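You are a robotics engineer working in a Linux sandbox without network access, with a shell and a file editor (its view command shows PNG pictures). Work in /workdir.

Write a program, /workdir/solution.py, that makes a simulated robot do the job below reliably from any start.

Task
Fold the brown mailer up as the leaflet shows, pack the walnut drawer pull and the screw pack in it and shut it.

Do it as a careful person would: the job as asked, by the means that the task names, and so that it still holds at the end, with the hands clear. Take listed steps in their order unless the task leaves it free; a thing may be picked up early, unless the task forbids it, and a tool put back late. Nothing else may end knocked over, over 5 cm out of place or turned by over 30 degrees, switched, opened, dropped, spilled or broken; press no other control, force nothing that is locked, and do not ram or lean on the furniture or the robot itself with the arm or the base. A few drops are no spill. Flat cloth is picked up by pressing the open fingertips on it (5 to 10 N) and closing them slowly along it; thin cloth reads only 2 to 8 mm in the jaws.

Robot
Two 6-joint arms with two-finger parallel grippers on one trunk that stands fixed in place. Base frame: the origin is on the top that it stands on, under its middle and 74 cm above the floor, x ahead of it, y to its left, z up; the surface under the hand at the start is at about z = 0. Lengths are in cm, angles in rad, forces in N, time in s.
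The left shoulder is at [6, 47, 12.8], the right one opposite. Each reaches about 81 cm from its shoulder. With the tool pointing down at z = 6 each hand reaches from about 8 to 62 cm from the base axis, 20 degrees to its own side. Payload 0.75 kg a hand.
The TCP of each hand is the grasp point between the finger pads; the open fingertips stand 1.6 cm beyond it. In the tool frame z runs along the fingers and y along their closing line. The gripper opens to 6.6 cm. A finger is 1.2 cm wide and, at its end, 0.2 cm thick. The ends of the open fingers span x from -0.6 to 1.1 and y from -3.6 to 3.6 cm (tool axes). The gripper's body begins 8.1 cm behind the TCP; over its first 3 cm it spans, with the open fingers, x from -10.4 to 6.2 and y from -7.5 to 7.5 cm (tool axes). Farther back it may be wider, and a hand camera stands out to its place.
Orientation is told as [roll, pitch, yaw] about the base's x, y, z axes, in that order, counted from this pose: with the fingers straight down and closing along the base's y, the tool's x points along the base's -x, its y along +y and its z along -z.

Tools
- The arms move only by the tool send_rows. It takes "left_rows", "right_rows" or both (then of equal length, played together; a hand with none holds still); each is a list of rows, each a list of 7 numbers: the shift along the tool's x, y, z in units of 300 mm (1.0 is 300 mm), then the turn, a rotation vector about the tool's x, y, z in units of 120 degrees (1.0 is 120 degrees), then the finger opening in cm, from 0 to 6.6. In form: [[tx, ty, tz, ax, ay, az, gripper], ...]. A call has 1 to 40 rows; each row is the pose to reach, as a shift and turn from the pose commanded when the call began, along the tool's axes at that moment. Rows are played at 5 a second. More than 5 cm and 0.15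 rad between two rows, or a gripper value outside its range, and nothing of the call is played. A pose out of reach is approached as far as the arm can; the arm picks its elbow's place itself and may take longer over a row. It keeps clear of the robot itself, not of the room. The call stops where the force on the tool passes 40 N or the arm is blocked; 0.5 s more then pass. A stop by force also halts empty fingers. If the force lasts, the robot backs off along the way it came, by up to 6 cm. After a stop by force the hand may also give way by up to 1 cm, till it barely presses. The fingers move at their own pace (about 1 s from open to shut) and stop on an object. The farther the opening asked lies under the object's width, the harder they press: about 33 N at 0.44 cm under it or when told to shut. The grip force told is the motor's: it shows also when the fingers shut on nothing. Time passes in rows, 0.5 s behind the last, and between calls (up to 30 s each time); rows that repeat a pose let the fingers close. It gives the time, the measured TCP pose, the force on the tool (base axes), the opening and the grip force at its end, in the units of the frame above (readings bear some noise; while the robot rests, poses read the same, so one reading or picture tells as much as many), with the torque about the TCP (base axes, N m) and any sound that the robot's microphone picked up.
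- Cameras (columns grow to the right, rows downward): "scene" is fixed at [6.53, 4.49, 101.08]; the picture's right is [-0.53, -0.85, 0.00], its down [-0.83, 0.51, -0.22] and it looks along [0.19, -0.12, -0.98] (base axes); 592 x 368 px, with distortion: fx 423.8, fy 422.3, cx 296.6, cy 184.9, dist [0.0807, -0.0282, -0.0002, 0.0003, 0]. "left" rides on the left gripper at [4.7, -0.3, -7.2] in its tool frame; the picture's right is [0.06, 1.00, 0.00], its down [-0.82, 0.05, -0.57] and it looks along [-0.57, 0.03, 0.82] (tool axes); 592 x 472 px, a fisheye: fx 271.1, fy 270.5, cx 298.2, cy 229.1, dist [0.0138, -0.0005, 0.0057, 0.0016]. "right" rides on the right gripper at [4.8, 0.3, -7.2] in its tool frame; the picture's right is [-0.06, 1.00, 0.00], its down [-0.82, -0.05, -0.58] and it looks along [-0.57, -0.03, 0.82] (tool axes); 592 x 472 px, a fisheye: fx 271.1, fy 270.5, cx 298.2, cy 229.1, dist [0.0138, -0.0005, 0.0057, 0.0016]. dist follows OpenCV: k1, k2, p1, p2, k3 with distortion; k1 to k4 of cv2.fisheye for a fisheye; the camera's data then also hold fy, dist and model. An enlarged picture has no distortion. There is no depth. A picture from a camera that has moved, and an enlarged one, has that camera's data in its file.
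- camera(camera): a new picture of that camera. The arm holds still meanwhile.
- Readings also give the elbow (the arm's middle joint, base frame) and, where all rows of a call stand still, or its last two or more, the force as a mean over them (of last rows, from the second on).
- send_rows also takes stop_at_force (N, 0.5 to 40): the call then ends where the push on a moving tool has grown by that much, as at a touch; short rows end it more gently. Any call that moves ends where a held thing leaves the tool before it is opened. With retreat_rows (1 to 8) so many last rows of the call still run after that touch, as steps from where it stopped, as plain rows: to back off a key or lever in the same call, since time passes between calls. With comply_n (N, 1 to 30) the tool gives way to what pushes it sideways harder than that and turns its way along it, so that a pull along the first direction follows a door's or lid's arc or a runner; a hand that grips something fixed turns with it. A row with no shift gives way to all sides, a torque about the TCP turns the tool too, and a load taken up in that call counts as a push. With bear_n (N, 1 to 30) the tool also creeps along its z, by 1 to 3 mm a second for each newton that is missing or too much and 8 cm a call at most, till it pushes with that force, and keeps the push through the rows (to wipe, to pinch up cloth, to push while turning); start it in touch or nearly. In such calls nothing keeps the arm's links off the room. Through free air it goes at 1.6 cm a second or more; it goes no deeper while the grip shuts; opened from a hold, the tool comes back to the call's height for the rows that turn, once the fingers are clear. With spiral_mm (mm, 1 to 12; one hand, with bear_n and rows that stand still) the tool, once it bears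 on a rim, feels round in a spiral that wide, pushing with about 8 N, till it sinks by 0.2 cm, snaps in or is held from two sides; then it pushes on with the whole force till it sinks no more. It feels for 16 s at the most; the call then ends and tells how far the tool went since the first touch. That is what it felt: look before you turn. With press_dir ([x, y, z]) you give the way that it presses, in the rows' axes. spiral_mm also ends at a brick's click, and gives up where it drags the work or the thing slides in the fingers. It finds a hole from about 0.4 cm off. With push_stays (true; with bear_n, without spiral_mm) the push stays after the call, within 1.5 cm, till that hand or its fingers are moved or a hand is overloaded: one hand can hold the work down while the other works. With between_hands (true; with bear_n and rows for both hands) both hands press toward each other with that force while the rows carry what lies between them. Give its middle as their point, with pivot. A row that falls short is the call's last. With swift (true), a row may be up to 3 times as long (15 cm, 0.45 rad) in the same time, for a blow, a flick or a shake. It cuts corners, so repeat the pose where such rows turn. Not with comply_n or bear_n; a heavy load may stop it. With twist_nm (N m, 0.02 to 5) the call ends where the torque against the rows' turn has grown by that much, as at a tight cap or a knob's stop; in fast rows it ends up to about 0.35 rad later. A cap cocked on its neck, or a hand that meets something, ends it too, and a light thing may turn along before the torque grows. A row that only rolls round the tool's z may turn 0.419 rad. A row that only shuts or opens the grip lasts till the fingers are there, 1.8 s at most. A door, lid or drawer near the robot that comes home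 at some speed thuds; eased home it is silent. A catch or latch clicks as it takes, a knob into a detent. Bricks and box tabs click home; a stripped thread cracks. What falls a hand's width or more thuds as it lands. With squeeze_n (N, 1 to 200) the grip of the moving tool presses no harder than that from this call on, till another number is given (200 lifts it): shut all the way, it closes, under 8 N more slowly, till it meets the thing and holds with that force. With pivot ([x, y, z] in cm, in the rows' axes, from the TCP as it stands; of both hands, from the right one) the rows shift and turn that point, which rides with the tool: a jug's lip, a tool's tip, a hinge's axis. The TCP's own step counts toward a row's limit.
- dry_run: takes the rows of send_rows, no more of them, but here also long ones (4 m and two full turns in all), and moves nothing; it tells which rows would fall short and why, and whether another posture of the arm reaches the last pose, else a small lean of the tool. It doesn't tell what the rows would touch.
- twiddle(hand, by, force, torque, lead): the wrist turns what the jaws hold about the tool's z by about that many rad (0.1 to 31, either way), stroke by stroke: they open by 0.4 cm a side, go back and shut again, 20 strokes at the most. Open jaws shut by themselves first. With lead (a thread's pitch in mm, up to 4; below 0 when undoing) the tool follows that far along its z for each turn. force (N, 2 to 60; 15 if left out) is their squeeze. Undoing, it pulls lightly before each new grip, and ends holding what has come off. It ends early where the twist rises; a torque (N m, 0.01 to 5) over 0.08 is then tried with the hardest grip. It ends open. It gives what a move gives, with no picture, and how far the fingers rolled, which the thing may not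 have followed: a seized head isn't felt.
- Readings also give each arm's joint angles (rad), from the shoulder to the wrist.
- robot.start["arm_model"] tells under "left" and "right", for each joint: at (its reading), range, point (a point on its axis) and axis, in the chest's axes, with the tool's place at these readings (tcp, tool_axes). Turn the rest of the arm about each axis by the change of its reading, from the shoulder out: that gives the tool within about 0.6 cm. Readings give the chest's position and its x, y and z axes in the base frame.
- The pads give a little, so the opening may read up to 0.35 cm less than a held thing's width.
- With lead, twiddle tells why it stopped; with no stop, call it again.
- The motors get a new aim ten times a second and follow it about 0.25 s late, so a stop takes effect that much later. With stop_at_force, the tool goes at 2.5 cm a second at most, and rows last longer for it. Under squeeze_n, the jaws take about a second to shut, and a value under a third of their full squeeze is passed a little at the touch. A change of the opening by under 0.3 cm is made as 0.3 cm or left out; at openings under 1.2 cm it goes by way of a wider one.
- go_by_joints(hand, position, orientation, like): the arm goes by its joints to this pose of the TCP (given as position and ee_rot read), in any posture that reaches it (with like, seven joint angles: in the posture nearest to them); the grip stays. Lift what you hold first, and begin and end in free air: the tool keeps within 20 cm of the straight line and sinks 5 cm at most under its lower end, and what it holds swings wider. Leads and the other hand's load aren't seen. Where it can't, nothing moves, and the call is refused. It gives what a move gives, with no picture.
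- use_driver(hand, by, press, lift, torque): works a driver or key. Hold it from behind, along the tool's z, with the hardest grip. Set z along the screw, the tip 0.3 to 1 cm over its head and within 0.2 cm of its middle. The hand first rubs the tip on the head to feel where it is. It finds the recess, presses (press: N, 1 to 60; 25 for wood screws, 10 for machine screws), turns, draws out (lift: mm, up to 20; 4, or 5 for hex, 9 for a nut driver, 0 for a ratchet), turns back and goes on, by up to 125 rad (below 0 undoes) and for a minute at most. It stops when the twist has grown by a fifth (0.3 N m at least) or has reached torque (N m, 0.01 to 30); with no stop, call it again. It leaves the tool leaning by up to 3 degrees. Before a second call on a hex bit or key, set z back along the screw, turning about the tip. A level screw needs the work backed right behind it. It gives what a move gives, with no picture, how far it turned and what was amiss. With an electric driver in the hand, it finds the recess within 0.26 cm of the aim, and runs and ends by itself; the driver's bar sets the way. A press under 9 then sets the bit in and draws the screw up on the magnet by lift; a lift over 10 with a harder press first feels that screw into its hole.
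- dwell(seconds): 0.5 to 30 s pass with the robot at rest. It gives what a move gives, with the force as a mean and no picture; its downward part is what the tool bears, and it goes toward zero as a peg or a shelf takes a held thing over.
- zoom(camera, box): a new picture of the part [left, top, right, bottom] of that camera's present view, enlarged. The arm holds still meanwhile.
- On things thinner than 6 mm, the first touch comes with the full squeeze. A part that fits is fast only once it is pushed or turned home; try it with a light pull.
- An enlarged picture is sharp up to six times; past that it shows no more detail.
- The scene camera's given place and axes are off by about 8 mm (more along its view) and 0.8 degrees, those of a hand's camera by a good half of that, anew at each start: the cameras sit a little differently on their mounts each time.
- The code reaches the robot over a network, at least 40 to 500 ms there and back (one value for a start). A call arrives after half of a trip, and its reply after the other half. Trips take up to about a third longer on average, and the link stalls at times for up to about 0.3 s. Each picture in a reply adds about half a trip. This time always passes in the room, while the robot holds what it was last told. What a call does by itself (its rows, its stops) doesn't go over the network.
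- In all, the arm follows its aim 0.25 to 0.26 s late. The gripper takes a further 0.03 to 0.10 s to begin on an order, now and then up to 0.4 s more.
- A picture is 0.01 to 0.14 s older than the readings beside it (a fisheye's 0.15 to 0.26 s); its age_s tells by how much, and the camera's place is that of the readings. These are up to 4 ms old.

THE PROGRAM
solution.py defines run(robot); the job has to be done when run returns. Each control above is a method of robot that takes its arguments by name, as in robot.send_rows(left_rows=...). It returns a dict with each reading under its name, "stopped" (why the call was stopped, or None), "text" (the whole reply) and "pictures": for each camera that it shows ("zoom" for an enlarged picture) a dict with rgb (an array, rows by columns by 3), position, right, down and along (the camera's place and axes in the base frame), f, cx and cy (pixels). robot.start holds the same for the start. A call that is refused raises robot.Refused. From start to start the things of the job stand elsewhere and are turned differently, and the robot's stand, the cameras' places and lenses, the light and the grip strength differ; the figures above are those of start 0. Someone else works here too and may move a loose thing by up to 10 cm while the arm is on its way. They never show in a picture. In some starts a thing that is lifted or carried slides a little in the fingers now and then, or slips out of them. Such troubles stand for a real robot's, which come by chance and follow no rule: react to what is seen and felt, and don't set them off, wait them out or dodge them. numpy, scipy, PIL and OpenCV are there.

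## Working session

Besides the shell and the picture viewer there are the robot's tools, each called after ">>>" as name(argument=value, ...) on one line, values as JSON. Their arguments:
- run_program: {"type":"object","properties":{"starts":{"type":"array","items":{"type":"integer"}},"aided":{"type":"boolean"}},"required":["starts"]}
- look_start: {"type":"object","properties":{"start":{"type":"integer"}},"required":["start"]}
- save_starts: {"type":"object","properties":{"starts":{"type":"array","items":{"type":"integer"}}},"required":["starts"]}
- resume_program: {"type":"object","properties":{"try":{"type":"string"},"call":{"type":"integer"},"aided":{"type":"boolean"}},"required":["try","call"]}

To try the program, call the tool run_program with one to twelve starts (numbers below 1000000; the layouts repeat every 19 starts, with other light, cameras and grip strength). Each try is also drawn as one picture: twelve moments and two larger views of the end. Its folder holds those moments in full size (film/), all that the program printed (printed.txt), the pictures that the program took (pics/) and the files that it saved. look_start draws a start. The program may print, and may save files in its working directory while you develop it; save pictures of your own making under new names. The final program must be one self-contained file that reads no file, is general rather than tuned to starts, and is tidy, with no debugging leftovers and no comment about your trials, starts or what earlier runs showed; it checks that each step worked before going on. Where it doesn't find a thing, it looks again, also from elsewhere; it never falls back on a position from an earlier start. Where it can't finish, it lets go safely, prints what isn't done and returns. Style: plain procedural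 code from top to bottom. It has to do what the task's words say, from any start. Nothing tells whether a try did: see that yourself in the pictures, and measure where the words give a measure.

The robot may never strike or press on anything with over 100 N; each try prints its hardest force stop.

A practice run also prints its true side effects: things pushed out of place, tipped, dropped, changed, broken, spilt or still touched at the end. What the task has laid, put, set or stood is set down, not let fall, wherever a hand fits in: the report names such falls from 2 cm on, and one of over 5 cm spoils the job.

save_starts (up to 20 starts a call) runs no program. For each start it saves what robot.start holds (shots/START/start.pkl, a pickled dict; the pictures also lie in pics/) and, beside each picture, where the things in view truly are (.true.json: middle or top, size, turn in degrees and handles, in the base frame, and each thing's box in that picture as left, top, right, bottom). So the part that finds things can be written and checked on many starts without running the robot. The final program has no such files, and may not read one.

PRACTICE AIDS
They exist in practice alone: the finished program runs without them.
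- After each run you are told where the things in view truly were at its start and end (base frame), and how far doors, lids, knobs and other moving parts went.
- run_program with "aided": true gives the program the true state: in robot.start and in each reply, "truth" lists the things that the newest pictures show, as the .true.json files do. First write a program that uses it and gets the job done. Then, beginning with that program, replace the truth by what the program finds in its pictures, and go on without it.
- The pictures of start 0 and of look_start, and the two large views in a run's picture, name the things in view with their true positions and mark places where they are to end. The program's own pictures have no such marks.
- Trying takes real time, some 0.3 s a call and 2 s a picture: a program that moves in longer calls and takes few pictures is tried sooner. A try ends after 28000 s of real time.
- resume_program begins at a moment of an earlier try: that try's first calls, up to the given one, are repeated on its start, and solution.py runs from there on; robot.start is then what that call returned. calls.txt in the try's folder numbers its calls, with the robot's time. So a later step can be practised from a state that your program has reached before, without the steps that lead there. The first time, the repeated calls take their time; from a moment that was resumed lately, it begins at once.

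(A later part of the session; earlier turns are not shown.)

>>> run_program(starts=[9], aided=true)

```text
start 9: the program ran to its end; ended at 6 s after 17 calls; force stops 0; side effects: none; picture: runs/002_start9/film.png
truly, at the start (base frame, cm): brown mailer middle [16.2, -2.4, 0.2], turned -113.0 degrees; walnut drawer pull middle [24.9, -28.2, 1.3], turned -40.0 degrees; brown mailer inside top [16.6, -2.6, 0.3], turned -113.0 degrees; screw pack middle [42.5, -19.7, 1.1], turned 66.0 degrees; brown mailer right lid wing middle [26.5, -17.8, 0.2], turned to 0.0 degrees (shut 90.0, open 0.0); brown mailer tuck flap middle [37.1, -11.3, 0.2], turned to -0.0 degrees (shut 90.0, open 0.0); brown mailer right back ear middle [18.9, -15.7, 0.2], turned to 0.0 degrees (shut 90.0, open 0.0); brown mailer lid middle [30.4, -8.5, 0.2], turned to -0.0 degrees (shut 90.0, open 0.0); brown mailer left inner wall middle [23.2, 14.0, 0.2], turned to -0.0 degrees (shut 90.0, open 0.0); brown mailer right inner wall middle [9.2, -18.9, 0.2], turned to 0.0 degrees (shut 90.0, open 0.0)
truly, at the end (base frame, cm): brown mailer middle [16.2, -2.4, 0.2], turned -113.0 degrees; walnut drawer pull middle [24.9, -28.2, 1.3], turned -40.0 degrees; brown mailer inside top [16.6, -2.6, 0.3], turned -113.0 degrees; screw pack middle [42.5, -19.7, 1.1], turned 66.0 degrees; brown mailer right lid wing middle [26.5, -17.8, 0.2], turned to 0.0 degrees (shut 90.0, open 0.0); brown mailer tuck flap middle [37.1, -11.3, 0.2], turned to -0.0 degrees (shut 90.0, open 0.0); brown mailer right back ear middle [18.9, -15.7, 0.2], turned to 0.0 degrees (shut 90.0, open 0.0); brown mailer lid middle [30.4, -8.5, 0.2], turned to -0.0 degrees (shut 90.0, open 0.0); brown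 mailer left inner wall middle [23.2, 14.0, 0.2], turned to -0.0 degrees (shut 90.0, open 0.0); brown mailer right inner wall middle [9.2, -18.9, 0.2], turned to 0.0 degrees (shut 90.0, open 0.0)
truly, parts that move: brown mailer right lid wing turns from 90 (shut) to 0 (open) degrees: 0 at the start, 0 to 0 on the way, 0 at the end; brown mailer tuck flap turns from 90 (shut) to 0 (open) degrees: -0 at the start, -0 to -0 on the way, -0 at the end; brown mailer right back ear turns from 90 (shut) to 0 (open) degrees: 0 at the start, 0 to 0 on the way, 0 at the end; brown mailer lid turns from 90 (shut) to 0 (open) degrees: -0 at the start, -0 to -0 on the way, -0 at the end; brown mailer left inner wall turns from 90 (shut) to 0 (open) degrees: -0 at the start, -0 to -0 on the way, -0 at the end; brown mailer right inner wall turns from 90 (shut) to 0 (open) degrees: 0 at the start, 0 to 0 on the way, 0 at the end
/workdir/runs/002_start9
['Refused', 'start']
{"name": "brown mailer", "centre": [16.2, -2.4, 0.2], "size": [18.6, 10.3, 0.3], "yaw": -113.0, "tilt": 0, "foot_top_z": [0.0, 0.3]}
{"name": "walnut drawer pull", "centre": [24.9, -28.2, 1.3], "size": [11.6, 2.2, 2.6], "yaw": -40.0, "tilt": 0, "foot_top_z": [0.0, 2.6]}
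{"name": "brown mailer inside", "top": [16.6, -2.6, 0.3], "size": [14.2, 7.6], "yaw": -113.0}
{"name": "screw pack", "centre": [42.5, -19.7, 1.1], "size": [6.2, 3.6, 2.2], "yaw": 66.0, "tilt": 0, "foot_top_z": [0.0, 2.2]}
{"name": "brown mailer right lid wing", "centre": [26.5, -17.8, 0.2], "handles": [[26.9, -19.8, 0.2]], "moves": "turns", "axis": [-0.92, 0.39, 0.0], "pivot": [27.1, -15.9, 0.2], "now": 0.0, "shut_open": [90.0, 0.0]}
{"name": "brown mailer tuck flap", "centre": [37.1, -11.3, 0.2], "handles": [[38.5, -11.9, 0.2]], "moves": "turns", "axis": [-0.39, -0.92, 0.0], "pivot": [35.0, -10.4, 0.2], "now": -0.0, "shut_open": [90.0, 0.0]}
{"name": "brown mailer right back ear", "centre": [18.9, -15.7, 0.2], "handles": [[17.9, -17.2, 0.2]], "moves": "turns", "axis": [-0.92, 0.39, 0.0], "pivot": [20.0, -13.8, 0.2], "now": 0.0, "shut_open": [90.0, 0.0]}
{"name": "brown mailer lid", "centre": [30.4, -8.5, 0.2], "moves": "turns", "axis": [-0.39, -0.92, 0.0], "pivot": [25.8, -6.5, 0.2], "now": -0.0, "shut_open": [90.0, 0.0]}
{"name": "brown mailer left inner wall", "centre": [23.2, 14.0, 0.2], "handles": [[23.9, 15.7, 0.2]], "moves": "turns", "axis": [0.92, -0.39, 0.0], "pivot": [22.2, 11.7, 0.2], "now": -0.0, "shut_open": [90.0, 0.0]}
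{"name": "brown mailer right inner wall", "centre": [9.2, -18.9, 0.2], "handles": [[8.5, -20.6, 0.2]], "moves": "turns", "axis": [-0.92, 0.39, 0.0], "pivot": [10.2, -16.5, 0.2], "now": 0.0, "shut_open": [90.0, 0.0]}
4.72 times; it has an f, cx and cy of its own
{'position': array([  5.42,  -4.53, 107.59]), 'right': array([-0.0312, -0.9995,  0.    ]), 'down': array([-0.9716,  0.0303, -0.2348]), 'along': array([ 0.2347, -0.0073, -0.972 ]), 'f': 1518.2, 'cx': -366.4, 'cy': 581.0, 'age_s': 0.016} (373, 592, 3)
['stopped', 'text', '4.72 times; it has an f, cx and cy of its own', 'truth', 'pictures']
```

```bash
cd /workdir; ls runs/002_start9 runs/002_start9/pics runs/002_start9/film; cat runs/002_start9/calls.txt | head; cat > tmp/mont.py <<'EOF'
import sys, cv2, numpy as np, os
def montage(files, out, cols=3, w=592, label=True):
    ims=[]
    for f in files:
        im=cv2.imread(f) if isinstance(f,str) else f
        im=cv2.resize(im,(w,int(im.shape[0]*w/im.shape[1])),interpolation=cv2.INTER_CUBIC if w>im.shape[1] else cv2.INTER_AREA)
        if label and isinstance(f,str): cv2.putText(im,os.path.basename(f)[:-4],(4,16),0,0.5,(0,0,255),1,cv2.LINE_AA)
        ims.append(im)
    rows=[]
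    for r in range(0,len(ims),cols):
        row=ims[r:r+cols]; h=max(i.shape[0] for i in row)
        row=[np.vstack([i,np.zeros((h-i.shape[0],w,3),np.uint8)]) for i in row]
        while len(row)<cols: row.append(row[0]*0)
        rows.append(np.hstack(row))
    cv2.imwrite(out,np.vstack(rows))
if __name__=='__main__':
    montage(sys.argv[4:],sys.argv[1],int(sys.argv[2]),int(sys.argv[3]))
EOF
python3 tmp/mont.py tmp/a.png 3 560 $(ls runs/002_start9/pics/*zoom.png | sed -n 2,10p); python3 tmp/mont.py tmp/b.png 3 592 $(ls runs/002_start9/pics/*zoom.png | sed -n 11,17p)
```

```text
runs/002_start9:
calls.txt
film
film.png
pics
printed.txt
solution.py

runs/002_start9/film:
00_0s.png
01_0s.png
02_0s.png
03_5s.png
04_5s.png
05_5s.png
06_5s.png
07_5s.png
08_5s.png
09_6s.png
10_6s.png
11_6s.png

runs/002_start9/pics:
000_left.json
000_left.png
000_right.json
000_right.png
000_scene.json
000_scene.png
001_zoom.json
001_zoom.png
002_zoom.json
002_zoom.png
003_zoom.json
003_zoom.png
004_zoom.json
004_zoom.png
005_zoom.json
005_zoom.png
006_zoom.json
006_zoom.png
007_zoom.json
007_zoom.png
008_zoom.json
008_zoom.png
009_zoom.json
009_zoom.png
010_zoom.json
010_zoom.png
011_zoom.json
011_zoom.png
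012_zoom.json
012_zoom.png
013_zoom.json
013_zoom.png
014_zoom.json
014_zoom.png
015_zoom.json
015_zoom.png
017_zoom.json
017_zoom.png
018_zoom.json
018_zoom.png
1 0.1 s zoom
2 0.6 s zoom
3 0.9 s zoom
4 1.2 s zoom
5 1.6 s zoom
6 1.9 s zoom
7 2.3 s zoom
8 2.6 s zoom
9 3.0 s zoom
10 3.4 s zoom
```

View /workdir/tmp/a.png

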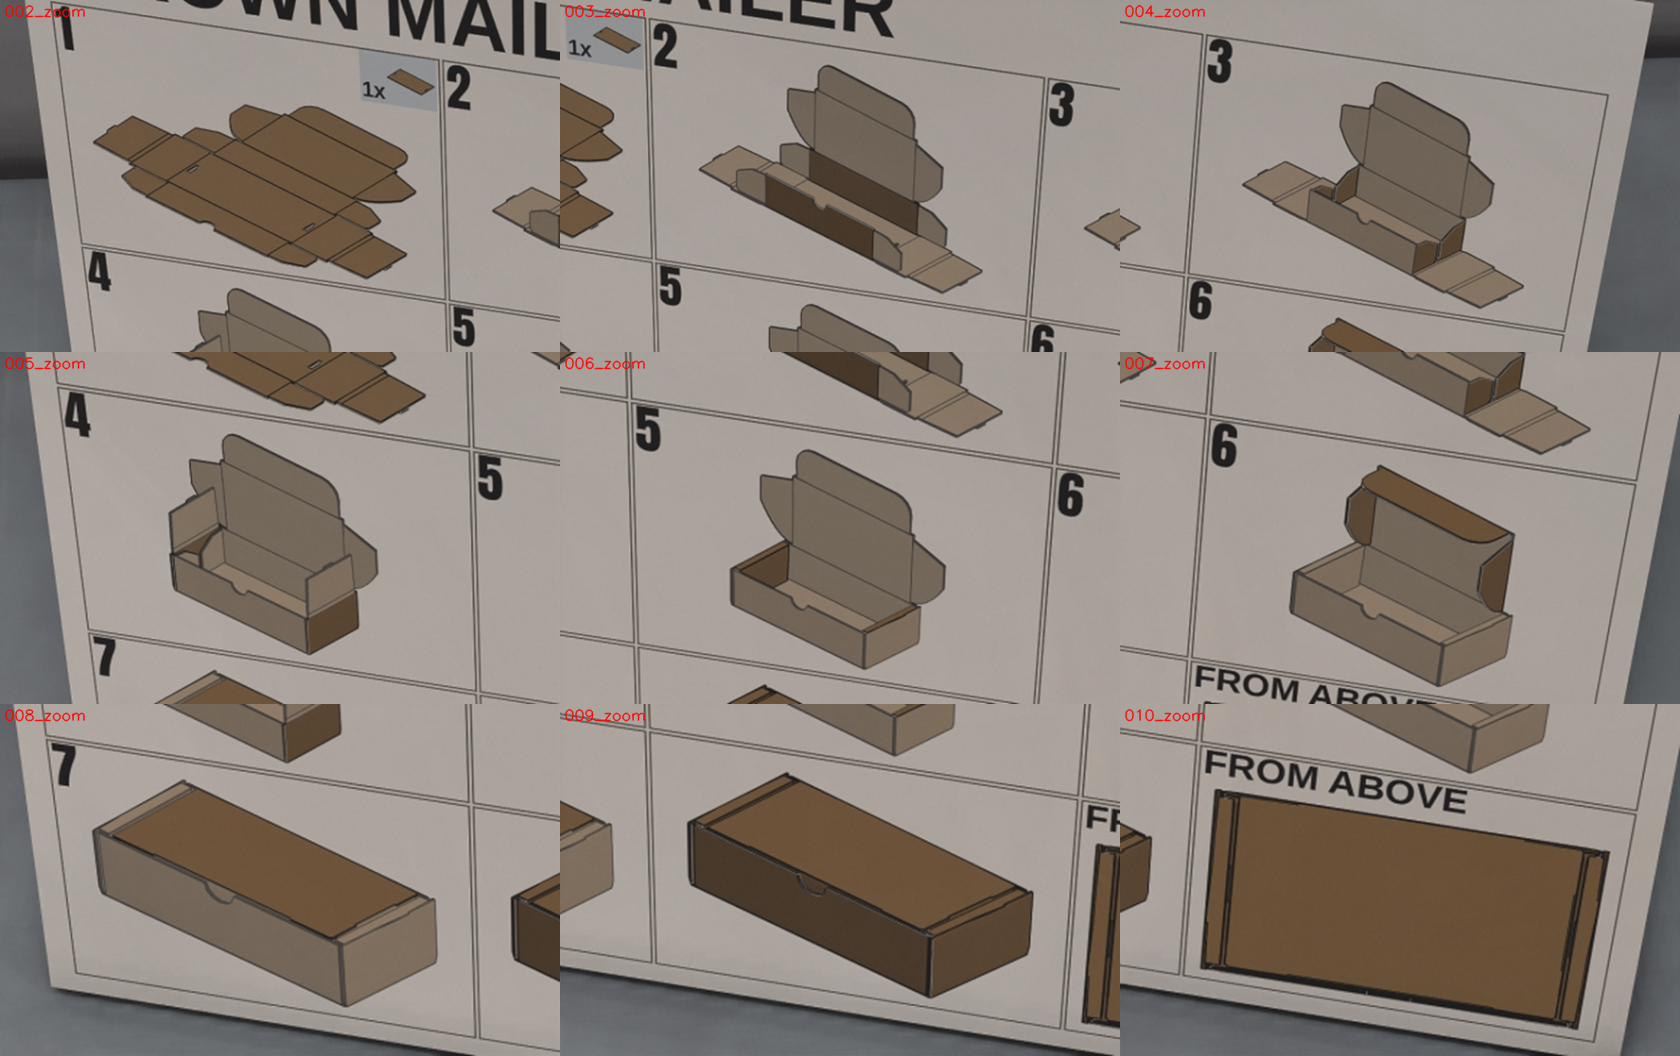

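View /workdir/tmp/b.png

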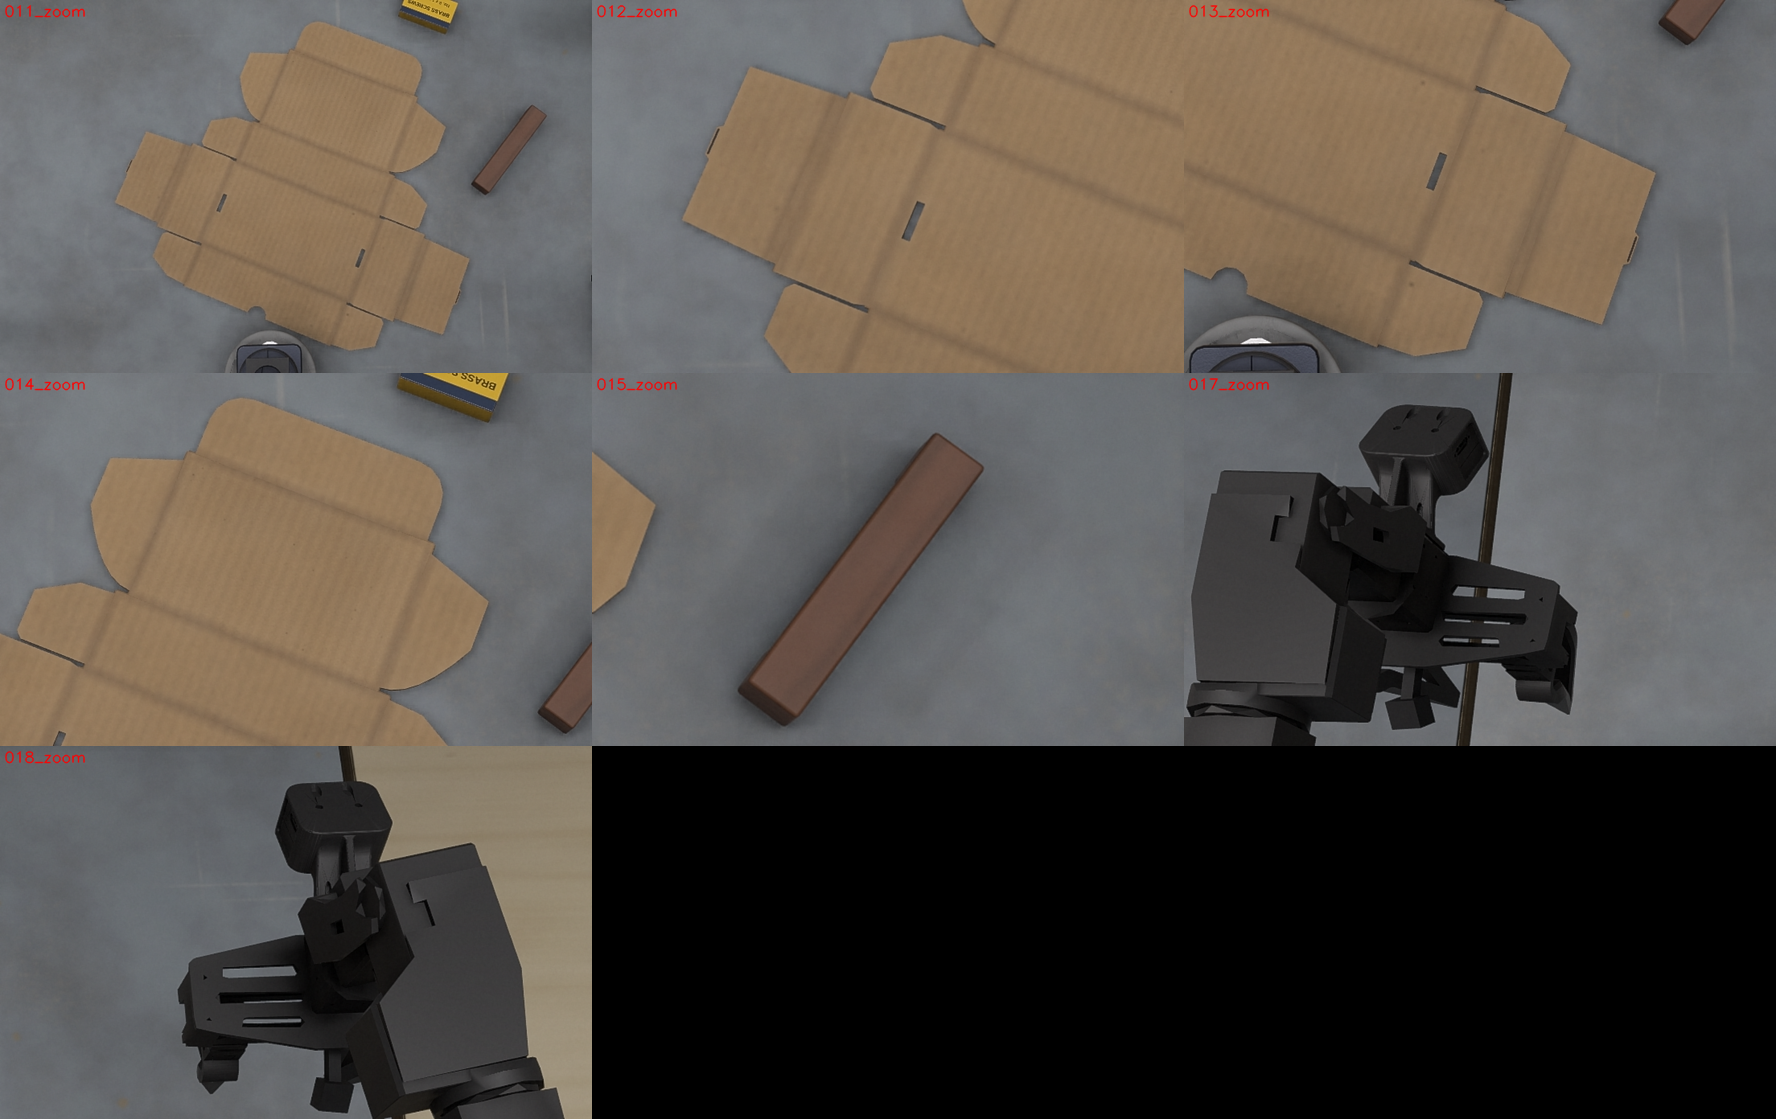

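```bash
cd /workdir; which gcc g++ cc clang; pip list 2>/dev/null; python3 -c "
import json,numpy as np,collections
acc=collections.defaultdict(lambda: collections.defaultdict(list))
for i in range(19):
    T={}
    for c in ['scene','left','right']:
        for t in json.load(open(f'shots/{i}/pics/000_{c}.true.json'))['things']: T[t['name']]=t
    m=T['brown mailer']; c=np.array(m['centre']); a=np.radians(m['yaw'])
    R=np.array([[np.cos(a),np.sin(a),0],[-np.sin(a),np.cos(a),0],[0,0,1]])
    for n,t in T.items():
        if 'moves' in t:
            acc[n]['centre'].append(R@(np.array(t['centre'])-c)); acc[n]['pivot'].append(R@(np.array(t['pivot'])-c)); acc[n]['axis'].append(R@np.array(t['axis']))
            if 'handles' in t: acc[n]['h'].append(R@(np.array(t['handles'][0])-c))
            acc[n]['now'].append([t['now']]+t['shut_open'])
np.set_printoptions(precision=2,suppress=True)
for n in sorted(acc):
    print(n,len(acc[n]['centre']),{k:np.mean(v,0) for k,v in acc[n].items()})
"
```

```text
brown mailer back wall 13 {'centre': array([0.02, 7.81, 0.  ]), 'pivot': array([0.03, 5.14, 0.  ]), 'axis': array([ 1., -0.,  0.]), 'now': array([ 0., 90.,  0.])}
brown mailer front wall 5 {'centre': array([-0.03, -7.8 ,  0.  ]), 'pivot': array([-0.03, -5.19,  0.  ]), 'axis': array([-1.,  0.,  0.]), 'now': array([ 0., 90.,  0.])}
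brown mailer left back ear 16 {'centre': array([-11.21,   7.67,   0.  ]), 'pivot': array([-8.97,  7.88,  0.  ]), 'axis': array([0., 1., 0.]), 'h': array([-12.9 ,   7.29,   0.  ]), 'now': array([ 0., 90.,  0.])}
brown mailer left front ear 6 {'centre': array([-11.22,  -7.68,   0.  ]), 'pivot': array([-8.97, -7.9 ,  0.  ]), 'axis': array([-0.,  1.,  0.]), 'h': array([-12.92,  -7.3 ,   0.  ]), 'now': array([ 0., 90.,  0.])}
brown mailer left inner wall 9 {'centre': array([-17.86,  -0.01,   0.  ]), 'pivot': array([-15.31,  -0.03,   0.  ]), 'axis': array([-0.,  1.,  0.]), 'h': array([-19.71,  -0.01,   0.  ]), 'now': array([ 0., 90.,  0.])}
brown mailer left lid wing 13 {'centre': array([-10.07,  15.54,   0.  ]), 'pivot': array([-8.16, 15.31,  0.  ]), 'axis': array([0., 1., 0.]), 'h': array([-11.75,  16.62,   0.  ]), 'now': array([ 0., 90.,  0.])}
brown mailer left outer wall 12 {'centre': array([-12.01,   0.04,   0.  ]), 'pivot': array([-9.32,  0.03,  0.  ]), 'axis': array([0., 1., 0.]), 'now': array([ 0., 90.,  0.])}
brown mailer left wall top 11 {'centre': array([-14.98,   0.01,   0.  ]), 'pivot': array([-14.63,   0.03,   0.  ]), 'axis': array([0., 1., 0.]), 'now': array([ 0., 90.,  0.])}
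brown mailer lid 14 {'centre': array([ 0.05, 15.45,  0.  ]), 'pivot': array([ 0.03, 10.45,  0.  ]), 'axis': array([ 1., -0.,  0.]), 'now': array([ 0., 90.,  0.])}
brown mailer right back ear 16 {'centre': array([11.24,  7.64,  0.  ]), 'pivot': array([9.01, 7.86, 0.  ]), 'axis': array([-0., -1.,  0.]), 'h': array([12.95,  7.25,  0.  ]), 'now': array([ 0., 90.,  0.])}
brown mailer right front ear 6 {'centre': array([11.25, -7.66,  0.  ]), 'pivot': array([ 9.01, -7.87,  0.  ]), 'axis': array([ 0., -1.,  0.]), 'h': array([12.97, -7.26,  0.  ]), 'now': array([ 0., 90.,  0.])}
brown mailer right inner wall 13 {'centre': array([17.89, -0.03,  0.  ]), 'pivot': array([15.32, -0.03,  0.  ]), 'axis': array([-0., -1.,  0.]), 'h': array([19.74, -0.03,  0.  ]), 'now': array([ 0., 90.,  0.])}
brown mailer right lid wing 16 {'centre': array([10.13, 15.5 ,  0.  ]), 'pivot': array([ 8.23, 15.28,  0.  ]), 'axis': array([-0., -1.,  0.]), 'h': array([11.82, 16.58,  0.  ]), 'now': array([ 0., 90.,  0.])}
brown mailer right outer wall 12 {'centre': array([12.01, -0.02,  0.  ]), 'pivot': array([ 9.34, -0.03,  0.  ]), 'axis': array([-0., -1.,  0.]), 'now': array([ 0., 90.,  0.])}
brown mailer right wall top 12 {'centre': array([15.  , -0.03,  0.  ]), 'pivot': array([14.64, -0.04,  0.  ]), 'axis': array([-0., -1.,  0.]), 'now': array([ 0., 90.,  0.])}
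brown mailer tuck flap 15 {'centre': array([ 0.04, 22.71,  0.  ]), 'pivot': array([ 0.04, 20.41,  0.  ]), 'axis': array([ 1., -0.,  0.]), 'h': array([ 0.05, 24.22,  0.  ]), 'now': array([ 0., 90.,  0.])}which: no gcc in (/usr/local/sbin:/usr/local/bin:/usr/sbin:/usr/bin:/sbin:/bin)
which: no g++ in (/usr/local/sbin:/usr/local/bin:/usr/sbin:/usr/bin:/sbin:/bin)
which: no cc in (/usr/local/sbin:/usr/local/bin:/usr/sbin:/usr/bin:/sbin:/bin)
which: no clang in (/usr/local/sbin:/usr/local/bin:/usr/sbin:/usr/bin:/sbin:/bin)
```

View /workdir/runs/002_start9/film.png

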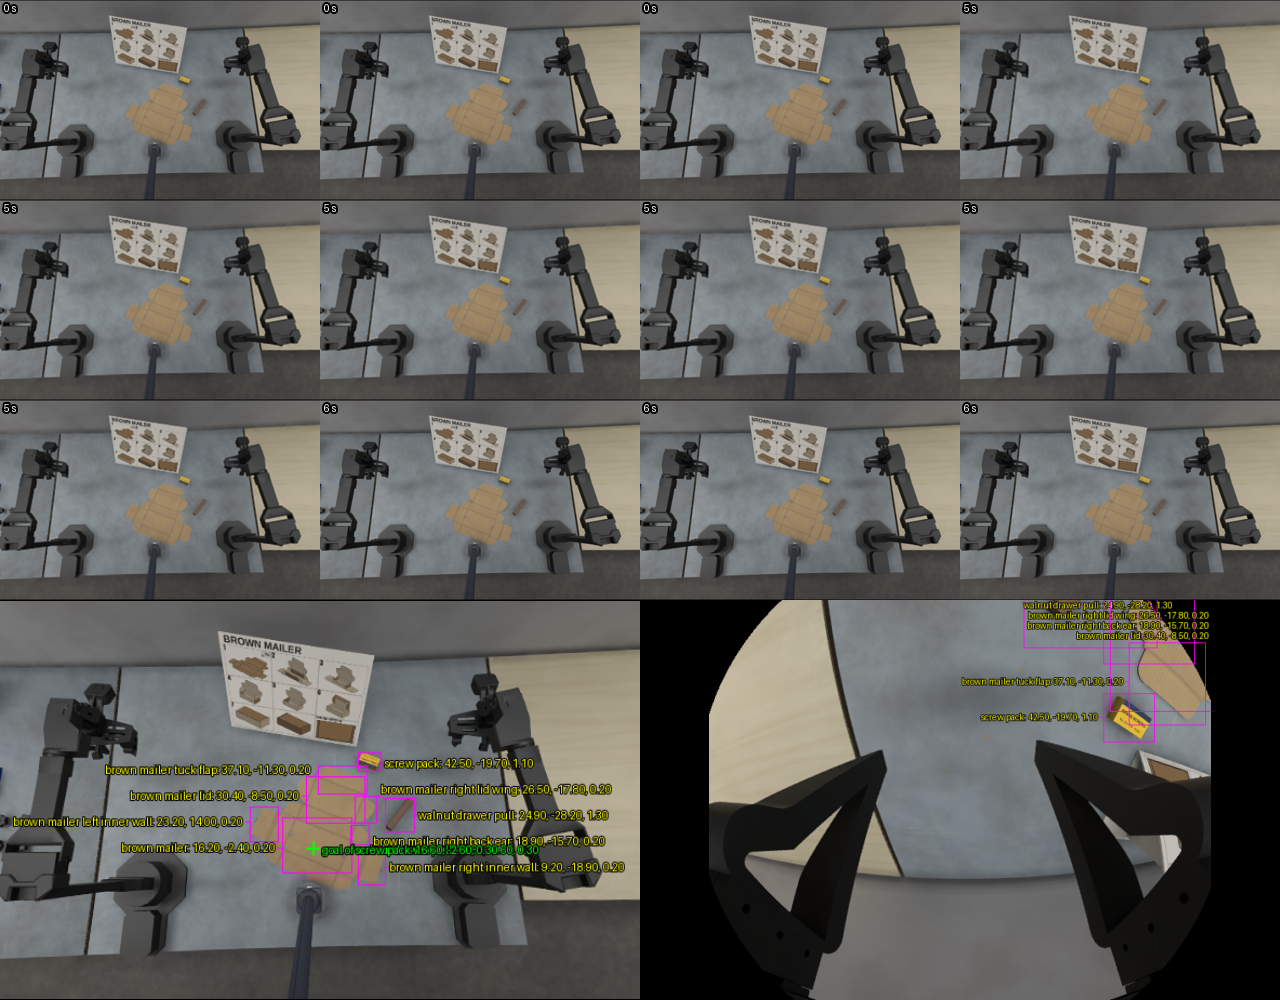

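```bash
cd /workdir; cat runs/002_start9/pics/011_zoom.json; cat > tmp/rect.py <<'EOF'
import cv2, json, numpy as np
def load(p):
    d=json.load(open(p+'.json')); d={k:(np.array(v) if isinstance(v,list) else v) for k,v in d.items()}
    d['rgb']=cv2.imread(p+'.png')[...,::-1].copy(); return d
def proj(c,P):
    Q=(P-c['position'])@np.array([c['right'],c['down'],c['along']]).T
    return np.stack([c['cx']+c['f']*Q[...,0]/Q[...,2],c['cy']+c.get('fy',c['f'])*Q[...,1]/Q[...,2]],-1)
a=np.radians(-113); ctr=np.array([16.2,-2.4])
S=30
u,v=np.meshgrid(np.arange(-23*S,23*S)/S,np.arange(28*S,-13*S,-1)/S)
def rect(c,a,ctr):
    P=np.stack([ctr[0]+u*np.cos(a)-v*np.sin(a),ctr[1]+u*np.sin(a)+v*np.cos(a),0*u+0.3],-1)
    px=proj(c,P).astype(np.float32)
    return cv2.remap(c['rgb'],px[...,0],px[...,1],cv2.INTER_CUBIC), (px[...,0]>3)&(px[...,0]<c['rgb'].shape[1]-4)&(px[...,1]>3)&(px[...,1]<c['rgb'].shape[0]-4)
def mosaic(a,ctr):
    im,_=rect(load('runs/002_start9/pics/011_zoom'),a,ctr)
    for n in (12,13,14):
        i2,m=rect(load(f'runs/002_start9/pics/0{n}_zoom'),a,ctr); im[m]=i2[m]
    return im
for it in range(3):
    im=mosaic(a,ctr)
    m=((im[...,0].astype(int)-im[...,2])>25).astype(np.uint8)
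    n,lab,st,cen=cv2.connectedComponentsWithStats(1-m)
    holes=[cen[i] for i in range(1,n) if 400<st[i,4]<1500 and abs(cen[i][1]-28*S)<3*S]
    holes=np.array(sorted([(h[0]/S-23,28-h[1]/S) for h in holes])); print(holes)
    mid=holes.mean(0); d=holes[1]-holes[0]
    ctr=ctr+np.array([mid[0]*np.cos(a)-mid[1]*np.sin(a),mid[0]*np.sin(a)+mid[1]*np.cos(a)]); a+=np.arctan2(d[1],d[0])
print(ctr,np.degrees(a))
cs,_=cv2.findContours(m,cv2.RETR_EXTERNAL,cv2.CHAIN_APPROX_NONE); c=max(cs,key=cv2.contourArea)
ap=cv2.approxPolyDP(c,2.0,True)[:,0]
print([(round(float(x/S-23),2),round(float(28-y/S),2)) for x,y in ap])
o=im[...,::-1].copy()
for k in range(-22,23,2): cv2.line(o,((k+23)*S,0),((k+23)*S,10),(0,0,255)); cv2.putText(o,str(k),((k+23)*S-8,24),0,0.4,(0,0,255))
for k in range(-12,28,2): cv2.line(o,(0,(28-k)*S),(10,(28-k)*S),(0,0,255)); cv2.putText(o,str(k),(12,(28-k)*S+4),0,0.4,(0,0,255))
cv2.imwrite('tmp/a.png',o)
EOF
python3 tmp/rect.py
```

```text
{"position": [5.42, -4.53, 107.59], "right": [-0.0312, -0.9995, 0.0], "down": [-0.9716, 0.0303, -0.2348], "along": [0.2347, -0.0073, -0.972], "f": 923.6, "cx": 300.5, "cy": 114.8, "age_s": 0.022}[[-7.98038777  1.87147651]
 [ 9.31985816  1.72818216]]
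[[-8.64854911e+00  4.83630952e-03]
 [ 8.65068748e+00  1.18914902e-03]]
[[-8.64907201e+00 -3.34075724e-04]
 [ 8.65024155e+00 -1.11482720e-03]]
[17.59650525 -3.72217224] -113.48922363242981
[(6.5, 24.93), (5.5, 25.17), (-5.6, 25.13), (-6.37, 24.97), (-7.17, 24.4), (-7.57, 23.77), (-7.7, 23.17), (-7.73, 20.57), (-8.23, 20.37), (-8.27, 19.83), (-8.4, 19.7), (-12.27, 18.33), (-12.57, 18.13), (-12.53, 14.87), (-11.67, 13.4), (-10.57, 12.0), (-9.63, 11.2), (-8.93, 10.87), (-8.37, 10.77), (-8.27, 10.6), (-8.9, 10.5), (-9.27, 10.2), (-11.2, 10.1), (-13.57, 8.73), (-13.7, 8.5), (-13.7, 6.13), (-13.63, 5.83), (-13.3, 5.5), (-9.17, 5.5), (-9.03, 5.3), (-9.3, 5.17), (-9.87, 5.3), (-14.57, 5.27), (-14.73, 4.83), (-20.27, 4.53), (-20.3, 1.03), (-20.57, 0.8), (-20.43, 0.4), (-20.43, -0.63), (-20.57, -0.8), (-20.3, -1.03), (-20.27, -4.53), (-14.77, -4.83), (-14.63, -4.93), (-14.57, -5.27), (-9.9, -5.3), (-9.5, -5.17), (-9.07, -5.23), (-9.0, -5.37), (-9.1, -5.5), (-13.1, -5.47), (-13.33, -5.53), (-13.63, -5.87), (-13.63, -8.6), (-11.87, -9.67), (-11.07, -10.03), (-9.2, -10.13), (-8.9, -10.33), (-1.17, -10.4), (-0.93, -9.83), (-0.57, -9.47), (0.03, -9.3), (0.57, -9.47), (0.93, -9.83), (1.17, -10.4), (8.93, -10.4), (9.2, -10.17), (11.23, -10.03), (13.67, -8.6), (13.67, -5.9), (13.3, -5.5), (9.17, -5.5), (9.03, -5.4), (9.1, -5.23), (9.5, -5.17), (10.1, -5.3), (14.13, -5.3), (14.63, -5.23), (14.67, -4.93), (14.83, -4.83), (18.87, -4.67), (20.33, -4.5), (20.37, -1.03), (20.63, -0.77), (20.63, -0.37), (20.6, -0.63), (20.5, -0.53), (20.5, 0.6), (20.63, 0.67), (20.63, 0.8), (20.37, 1.07), (20.33, 4.57), (14.77, 4.87), (14.6, 5.3), (9.87, 5.3), (9.5, 5.17), (9.03, 5.3), (9.13, 5.5), (13.3, 5.5), (13.7, 5.9), (13.7, 8.63), (11.23, 10.1), (9.2, 10.23), (8.87, 10.53), (8.27, 10.6), (8.37, 10.8), (9.2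, 11.0), (10.3, 11.73), (11.07, 12.57), (12.2, 14.27), (12.6, 15.07), (12.6, 18.17), (12.27, 18.4), (8.3, 19.83), (8.27, 20.4), (7.73, 20.63), (7.73, 23.0), (7.57, 23.8), (7.17, 24.43)]
```

View /workdir/tmp/a.png

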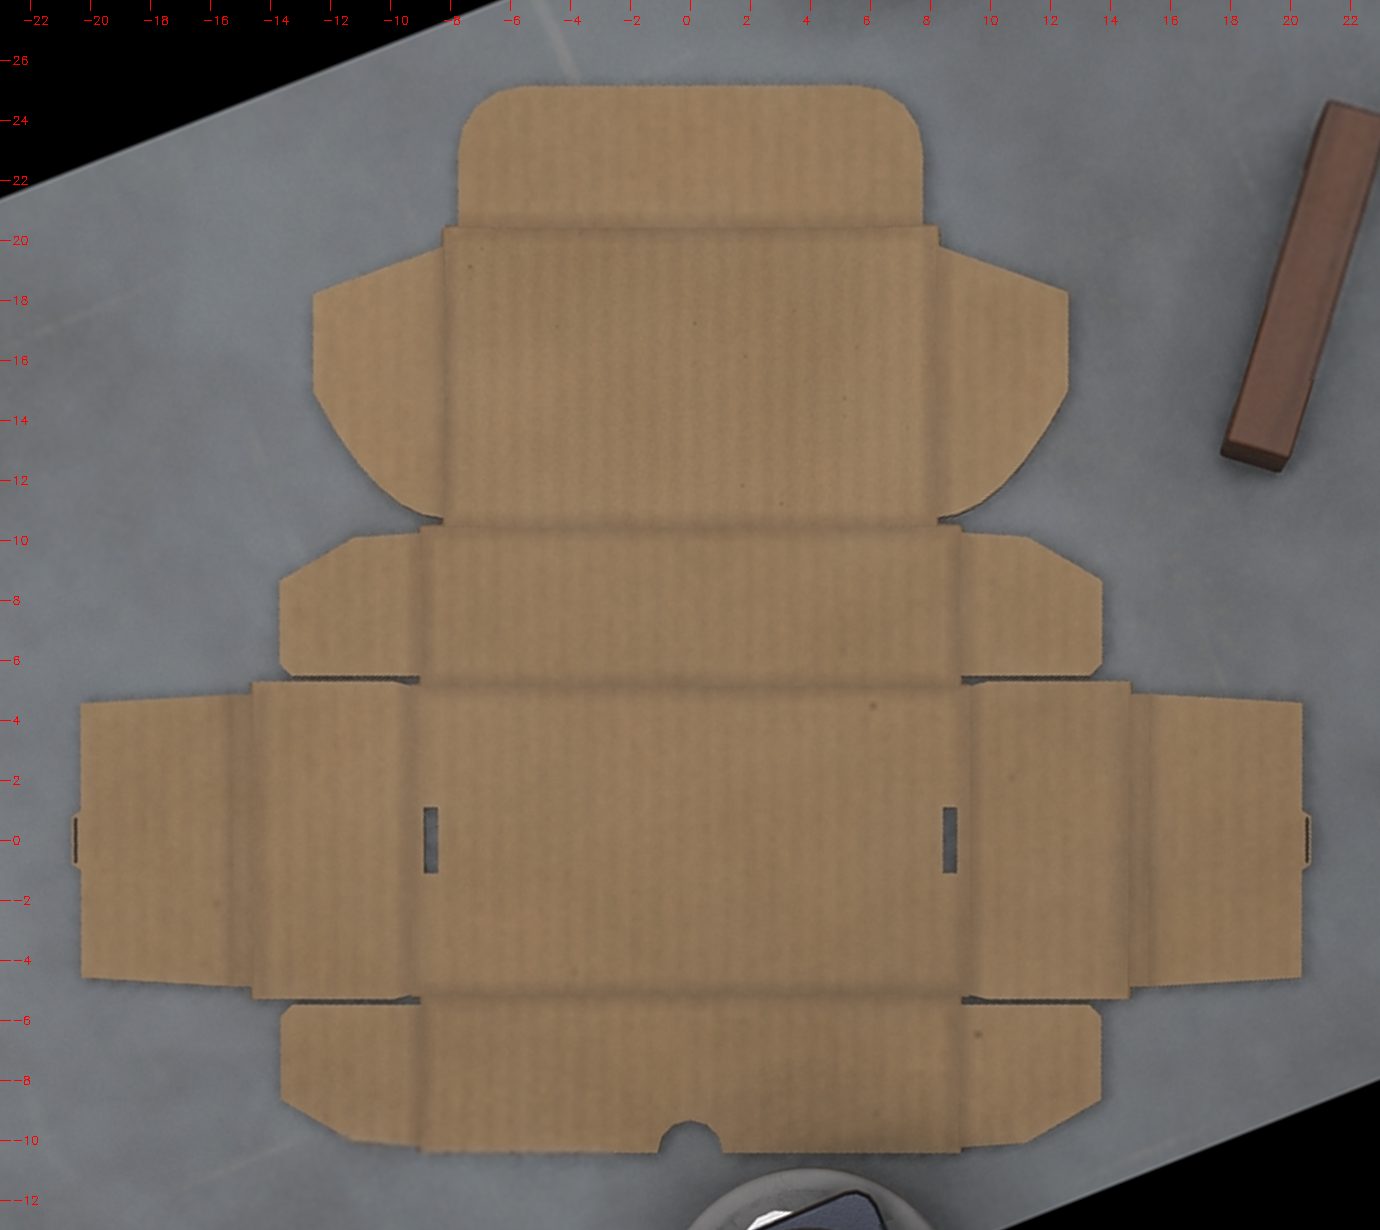

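```bash
cd /workdir; cat > solution.py <<'EOF'
import numpy as np, json, pickle, os, sys, time
def run(robot):
    def show(tag,r):
        print('##',tag,round(time.time()-t0,1),r['stopped'],list(r.get('pictures',{})),len(r.get('truth',[])));print(r['text'])
    t0=time.time()
    r=robot.send_rows(left_rows=[[0,0,0,0,0,0,6.6]]); show('still',r); print(list(r))
    r=robot.dry_run(left_rows=[[0,0,0,0,0,0,6.6]]); show('dry',r)
    r=robot.dry_run(left_rows=[[0,-0.5*k,0,0,0,0,6.6] for k in range(1,6)]); show('dry',r)
    r=robot.send_rows(left_rows=[[0,-0.1*k,0,0,0,0,0] for k in range(1,11)]); show('move',r)
    r=robot.send_rows(left_rows=[[0,0,0,0,0,0,0]]*5); show('still',r)
    r=robot.go_by_joints(hand='left',position=[20,5,10],orientation=[0,0,-1.57]); show('joints',r)
    r=robot.send_rows(left_rows=[[0,0,0,0,0,0,0]]*5); show('still',r)
    r=robot.camera(camera='left'); show('cam',r)
    r=robot.zoom(camera='left',box=[220,120,380,280]); show('zoom',r)
    r=robot.camera(camera='scene'); show('cam',r)
    r=robot.send_rows(left_rows=[[0,0,k/30,0,0,0,0] for k in range(1,12)],stop_at_force=6); show('touch',r)
    r=robot.send_rows(left_rows=[[0,0,0,0,0,0,0]]*5); show('still',r)
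    r=robot.camera(camera='left'); show('cam',r)
EOF
```

```text
(no output)
```

>>> run_program(starts=[4], aided=true)

```text
start 4: the program ran to its end; ended at 15 s after 13 calls; force stops 0; side effects: none; picture: runs/003_start4/film.png
truly, at the start (base frame, cm): brown mailer middle [16.3, 5.6, 0.2], turned -88.0 degrees; walnut drawer pull middle [13.6, -30.7, 1.3], turned 19.0 degrees; brown mailer inside top [16.7, 5.6, 0.3], turned -88.0 degrees; screw pack middle [27.6, -24.3, 1.1], turned 20.0 degrees; brown mailer left lid wing middle [31.4, 16.3, 0.2], turned to 0.0 degrees (shut 90.0, open 0.0); brown mailer left inner wall middle [15.7, 23.5, 0.2], turned to -0.0 degrees (shut 90.0, open 0.0); brown mailer left back ear middle [23.5, 17.1, 0.2], turned to 0.0 degrees (shut 90.0, open 0.0); brown mailer right inner wall middle [16.9, -12.3, 0.2], turned to 0.0 degrees (shut 90.0, open 0.0); brown mailer left wall top middle [15.8, 20.6, 0.2], turned to -0.0 degrees (shut 90.0, open 0.0); brown mailer right lid wing middle [32.1, -3.9, 0.2], turned to 0.0 degrees (shut 90.0, open 0.0)
truly, at the end (base frame, cm): brown mailer middle [16.3, 5.6, 0.2], turned -88.0 degrees; walnut drawer pull middle [13.6, -30.7, 1.3], turned 19.0 degrees; brown mailer inside top [16.7, 5.6, 0.3], turned -88.0 degrees; screw pack middle [27.6, -24.3, 1.1], turned 20.0 degrees; brown mailer back wall middle [24.1, 5.9, 0.2], turned to 0.0 degrees (shut 90.0, open 0.0); brown mailer front wall middle [8.5, 5.4, 0.2], turned to -0.0 degrees (shut 90.0, open 0.0); brown mailer right back ear middle [24.3, -5.3, 0.2], turned to 0.0 degrees (shut 90.0, open 0.0); brown mailer right outer wall middle [16.7, -6.4, 0.2], turned to 0.0 degrees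 (shut 90.0, open 0.0); brown mailer lid middle [31.7, 6.2, 0.2], turned to -0.0 degrees (shut 90.0, open 0.0); brown mailer left back ear middle [23.5, 17.1, 0.2], turned to 0.0 degrees (shut 90.0, open 0.0); brown mailer left outer wall middle [15.9, 17.6, 0.2], turned to 0.0 degrees (shut 90.0, open 0.0); brown mailer right wall top middle [16.8, -9.3, 0.2], turned to -0.0 degrees (shut 90.0, open 0.0); brown mailer right front ear middle [9.0, -5.9, 0.2], turned to 0.0 degrees (shut 90.0, open 0.0); brown mailer right lid wing middle [32.1, -3.9, 0.2], turned to -0.0 degrees (shut 90.0, open 0.0); brown mailer left wall top middle [15.7, 20.6, 0.2], turned to -0.0 degrees (shut 90.0, open 0.0); brown mailer left lid wing middle [31.4, 16.3, 0.2], turned to -0.0 degrees (shut 90.0, open 0.0)
truly, parts that move: brown mailer left lid wing turns from 90 (shut) to 0 (open) degrees: 0 at the start, 0 to 0 on the way, -0 at the end; brown mailer left inner wall turns from 90 (shut) to 0 (open) degrees: -0 at the start, -0 to -0 on the way, -0 at the end; brown mailer left back ear turns from 90 (shut) to 0 (open) degrees: 0 at the start, 0 to 0 on the way, 0 at the end; brown mailer right inner wall turns from 90 (shut) to 0 (open) degrees: 0 at the start, 0 to 0 on the way, 0 at the end; brown mailer left wall top turns from 90 (shut) to 0 (open) degrees: -0 at the start, -0 to -0 on the way, -0 at the end; brown mailer right lid wing turns from 90 (shut) to 0 (open) degrees: 0 at the start, 0 to 0 on the way, -0 at the end; brown mailer tuck flap turns from 90 (shut) to 0 (open) degrees: -0 at the start, -0 to -0 on the way, -0 at the end; brown mailer lid turns from 90 (shut) to 0 (open) degrees: -0 at the start, -0 to -0 on the way, -0 at the end
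9, -0.45]
right_moment: [0.05, -0.01, 0.02]
right_gripper_width: 6.59
right_gripper_force: 0.1
right_joint angles: [0.251, 0.017, 0.0, 1.398, -0.002, 1.74, 0.248]
right_elbow: [12.3, -45.39, 42.68]
left joints allow a turn about the tool's z of: [2.618, -3.316]
chest position: [0.02, 0.0, 12.8]
chest axes: [[1.0, 0.0, 0.0], [0.0, 1.0, 0.0], [0.0, 0.0, 1.0]]
## cam 10.2 None ['left'] 16
taken
## zoom 11.4 None ['zoom'] 16
3.40 times; it has an f, cx and cy of its own
## cam 12.3 None ['scene'] 16
taken
## touch 16.1 stopped in row 9 (left hand): the force on the tool changed by as much as was asked; the commanded pose now lies on the row's line, as far along as the tool got [] 16
clock: 13.3
left_position: [20.04, 5.05, 1.78]
left_ee_rot: [-0.002, 0.005, -1.567]
left_ft_force: [-0.1, -0.3, 0.5]
left_moment: [-0.19, -0.12, -0.04]
left_gripper_width: 0.0
left_gripper_force: 21.4
left_joint angles: [1.248, 0.457, 0.0, 1.649, 0.0, 1.04, -0.319]
left_elbow: [11.89, 29.39, 37.11]
right_position: [40.75, -38.14, 27.4]
right_ee_rot: [-0.005, 0.01, 0.002]
right_ft_force: [0.0, 0.5, -0.1]
right_moment: [0.01, -0.05, 0.0]
right_gripper_width: 6.59
right_gripper_force: 0.1
right_joint angles: [0.251, 0.017, 0.0, 1.398, -0.002, 1.74, 0.248]
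right_elbow: [12.3, -45.39, 42.68]
left joints allow a turn about the tool's z of: [2.618, -3.316]
chest position: [0.02, 0.0, 12.8]
chest axes: [[1.0, 0.0, 0.0], [0.0, 1.0, 0.0], [0.0, 0.0, 1.0]]
stopped in row 9 (left hand): the force on the tool changed by as much as was asked; the commanded pose now lies on the row's line, as far along as the tool got
## still 17.5 None [] 16
clock: 14.9
left_position: [19.97, 5.21, 1.78]
left_ee_rot: [-0.005, 0.014, -1.567]
left_ft_force: [0.0, 2.2, -0.7]
left_mean force: [-0.17, 1.27, -0.46]
left_moment: [-0.2, -0.08, -0.02]
left_gripper_width: 0.0
left_gripper_force: 22.4
left_joint angles: [1.248, 0.457, 0.0, 1.649, 0.0, 1.051, -0.319]
left_elbow: [11.89, 29.39, 37.11]
right_position: [40.76, -38.14, 27.4]
right_ee_rot: [-0.005, 0.01, 0.002]
right_ft_force: [-1.1, 0.6, -1.1]
right_mean force: [-0.58, -0.16, -0.19]
right_moment: [0.06, 0.02, -0.03]
right_gripper_width: 6.59
right_gripper_force: 0.0
right_joint angles: [0.251, 0.017, 0.0, 1.398, -0.002, 1.74, 0.248]
right_elbow: [12.3, -45.39, 42.68]
left joints allow a turn about the tool's z of: [2.618, -3.316]
chest position: [0.02, 0.0, 12.8]
chest axes: [[1.0, 0.0, 0.0], [0.0, 1.0, 0.0], [0.0, 0.0, 1.0]]
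## cam 19.4 None ['left'] 16
taken
```

```bash
cd /workdir; grep -v -e '^right' -e '^chest' -e elbow runs/003_start4/printed.txt | head -70; ls runs/003_start4/pics; python3 tmp/mont.py tmp/a.png 2 800 $(ls runs/003_start4/pics/*.png | tail -4)
```

```text
## still 0.8 None [] 10
clock: 0.9
left_position: [39.66, 47.15, 26.83]
left_ee_rot: [0.002, 0.014, 0.0]
left_ft_force: [2.0, 0.7, 0.5]
left_mean force: [0.97, 0.43, 1.26]
left_moment: [-0.06, 0.09, -0.01]
left_gripper_width: 6.59
left_gripper_force: 0.1
left_joint angles: [-0.003, -0.059, 0.0, 1.506, -0.002, 1.709, -0.003]
left joints allow a turn about the tool's z of: [2.967, -2.967]
## dry 1.0 None [] 10
every row is in reach
## dry 1.3 None [] 10
left hand would fall short: row 3, 4, 5 (row 3: the arm is stretched; short by 7.9 cm and 0.0 rad; no clear posture reaches the last pose from here)
## move 3.7 None [] 16
clock: 3.7
left_position: [39.58, 17.1, 26.65]
left_ee_rot: [0.012, 0.01, 0.0]
left_ft_force: [-7.0, 7.4, -7.7]
left_moment: [-0.12, -0.13, -0.01]
left_gripper_width: 0.0
left_gripper_force: 21.6
left_joint angles: [0.728, 0.368, 0.0, 0.932, -0.002, 1.857, 0.728]
left joints allow a turn about the tool's z of: [3.665, -2.269]
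## still 5.0 None [] 16
clock: 5.3
left_position: [39.63, 17.06, 26.73]
left_ee_rot: [0.011, 0.009, 0.002]
left_ft_force: [-7.5, 7.6, -6.4]
left_mean force: [-8.52, 7.54, -6.3]
left_moment: [-0.13, -0.15, -0.03]
left_gripper_width: 0.0
left_gripper_force: 22.2
left_joint angles: [0.728, 0.372, 0.0, 0.925, -0.002, 1.859, 0.728]
left joints allow a turn about the tool's z of: [3.665, -2.269]
## joints 7.2 None [] 16
clock: 6.9
left_position: [19.97, 5.15, 8.93]
left_ee_rot: [-0.009, 0.026, -1.565]
left_ft_force: [2.1, -8.8, 0.4]
left_moment: [0.24, 0.03, 0.0]
left_gripper_width: 0.0
left_gripper_force: 22.5
left_joint angles: [1.248, 0.367, 0.0, 1.536, 0.0, 1.267, -0.318]
## still 8.3 None [] 16
clock: 8.5
left_position: [19.97, 5.15, 8.92]
left_ee_rot: [-0.009, 0.026, -1.565]
left_ft_force: [2.6, -7.2, 0.3]
left_mean force: [2.88, -7.84, 0.35]
left_moment: [0.25, 0.04, -0.01]
left_gripper_width: 0.0
left_gripper_force: 22.1
left_joint angles: [1.248, 0.367, 0.0, 1.538, 0.0, 1.267, -0.318]
left joints allow a turn about the tool's z of: [2.618, -3.316]
## cam 10.2 None ['left'] 16
taken
## zoom 11.4 None ['zoom'] 16
3.40 times; it has an f, cx and cy of its own
## cam 12.3 None ['scene'] 16
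taken
## touch 16.1 stopped in row 9 (left hand): the force on the tool changed by as much as was asked; the commanded pose now lies on the row's line, as far along as the tool got [] 16
clock: 13.3
left_position: [20.04, 5.05, 1.78]
left_ee_rot: [-0.002, 0.005, -1.567]
left_ft_force: [-0.1, -0.3, 0.5]
left_moment: [-0.19, -0.12, -0.04]
left_gripper_width: 0.0
left_gripper_force: 21.4
000_left.json
000_left.png
000_right.json
000_right.png
000_scene.json
000_scene.png
009_left.json
009_left.png
010_zoom.json
010_zoom.png
011_scene.json
011_scene.png
015_left.json
015_left.png
```

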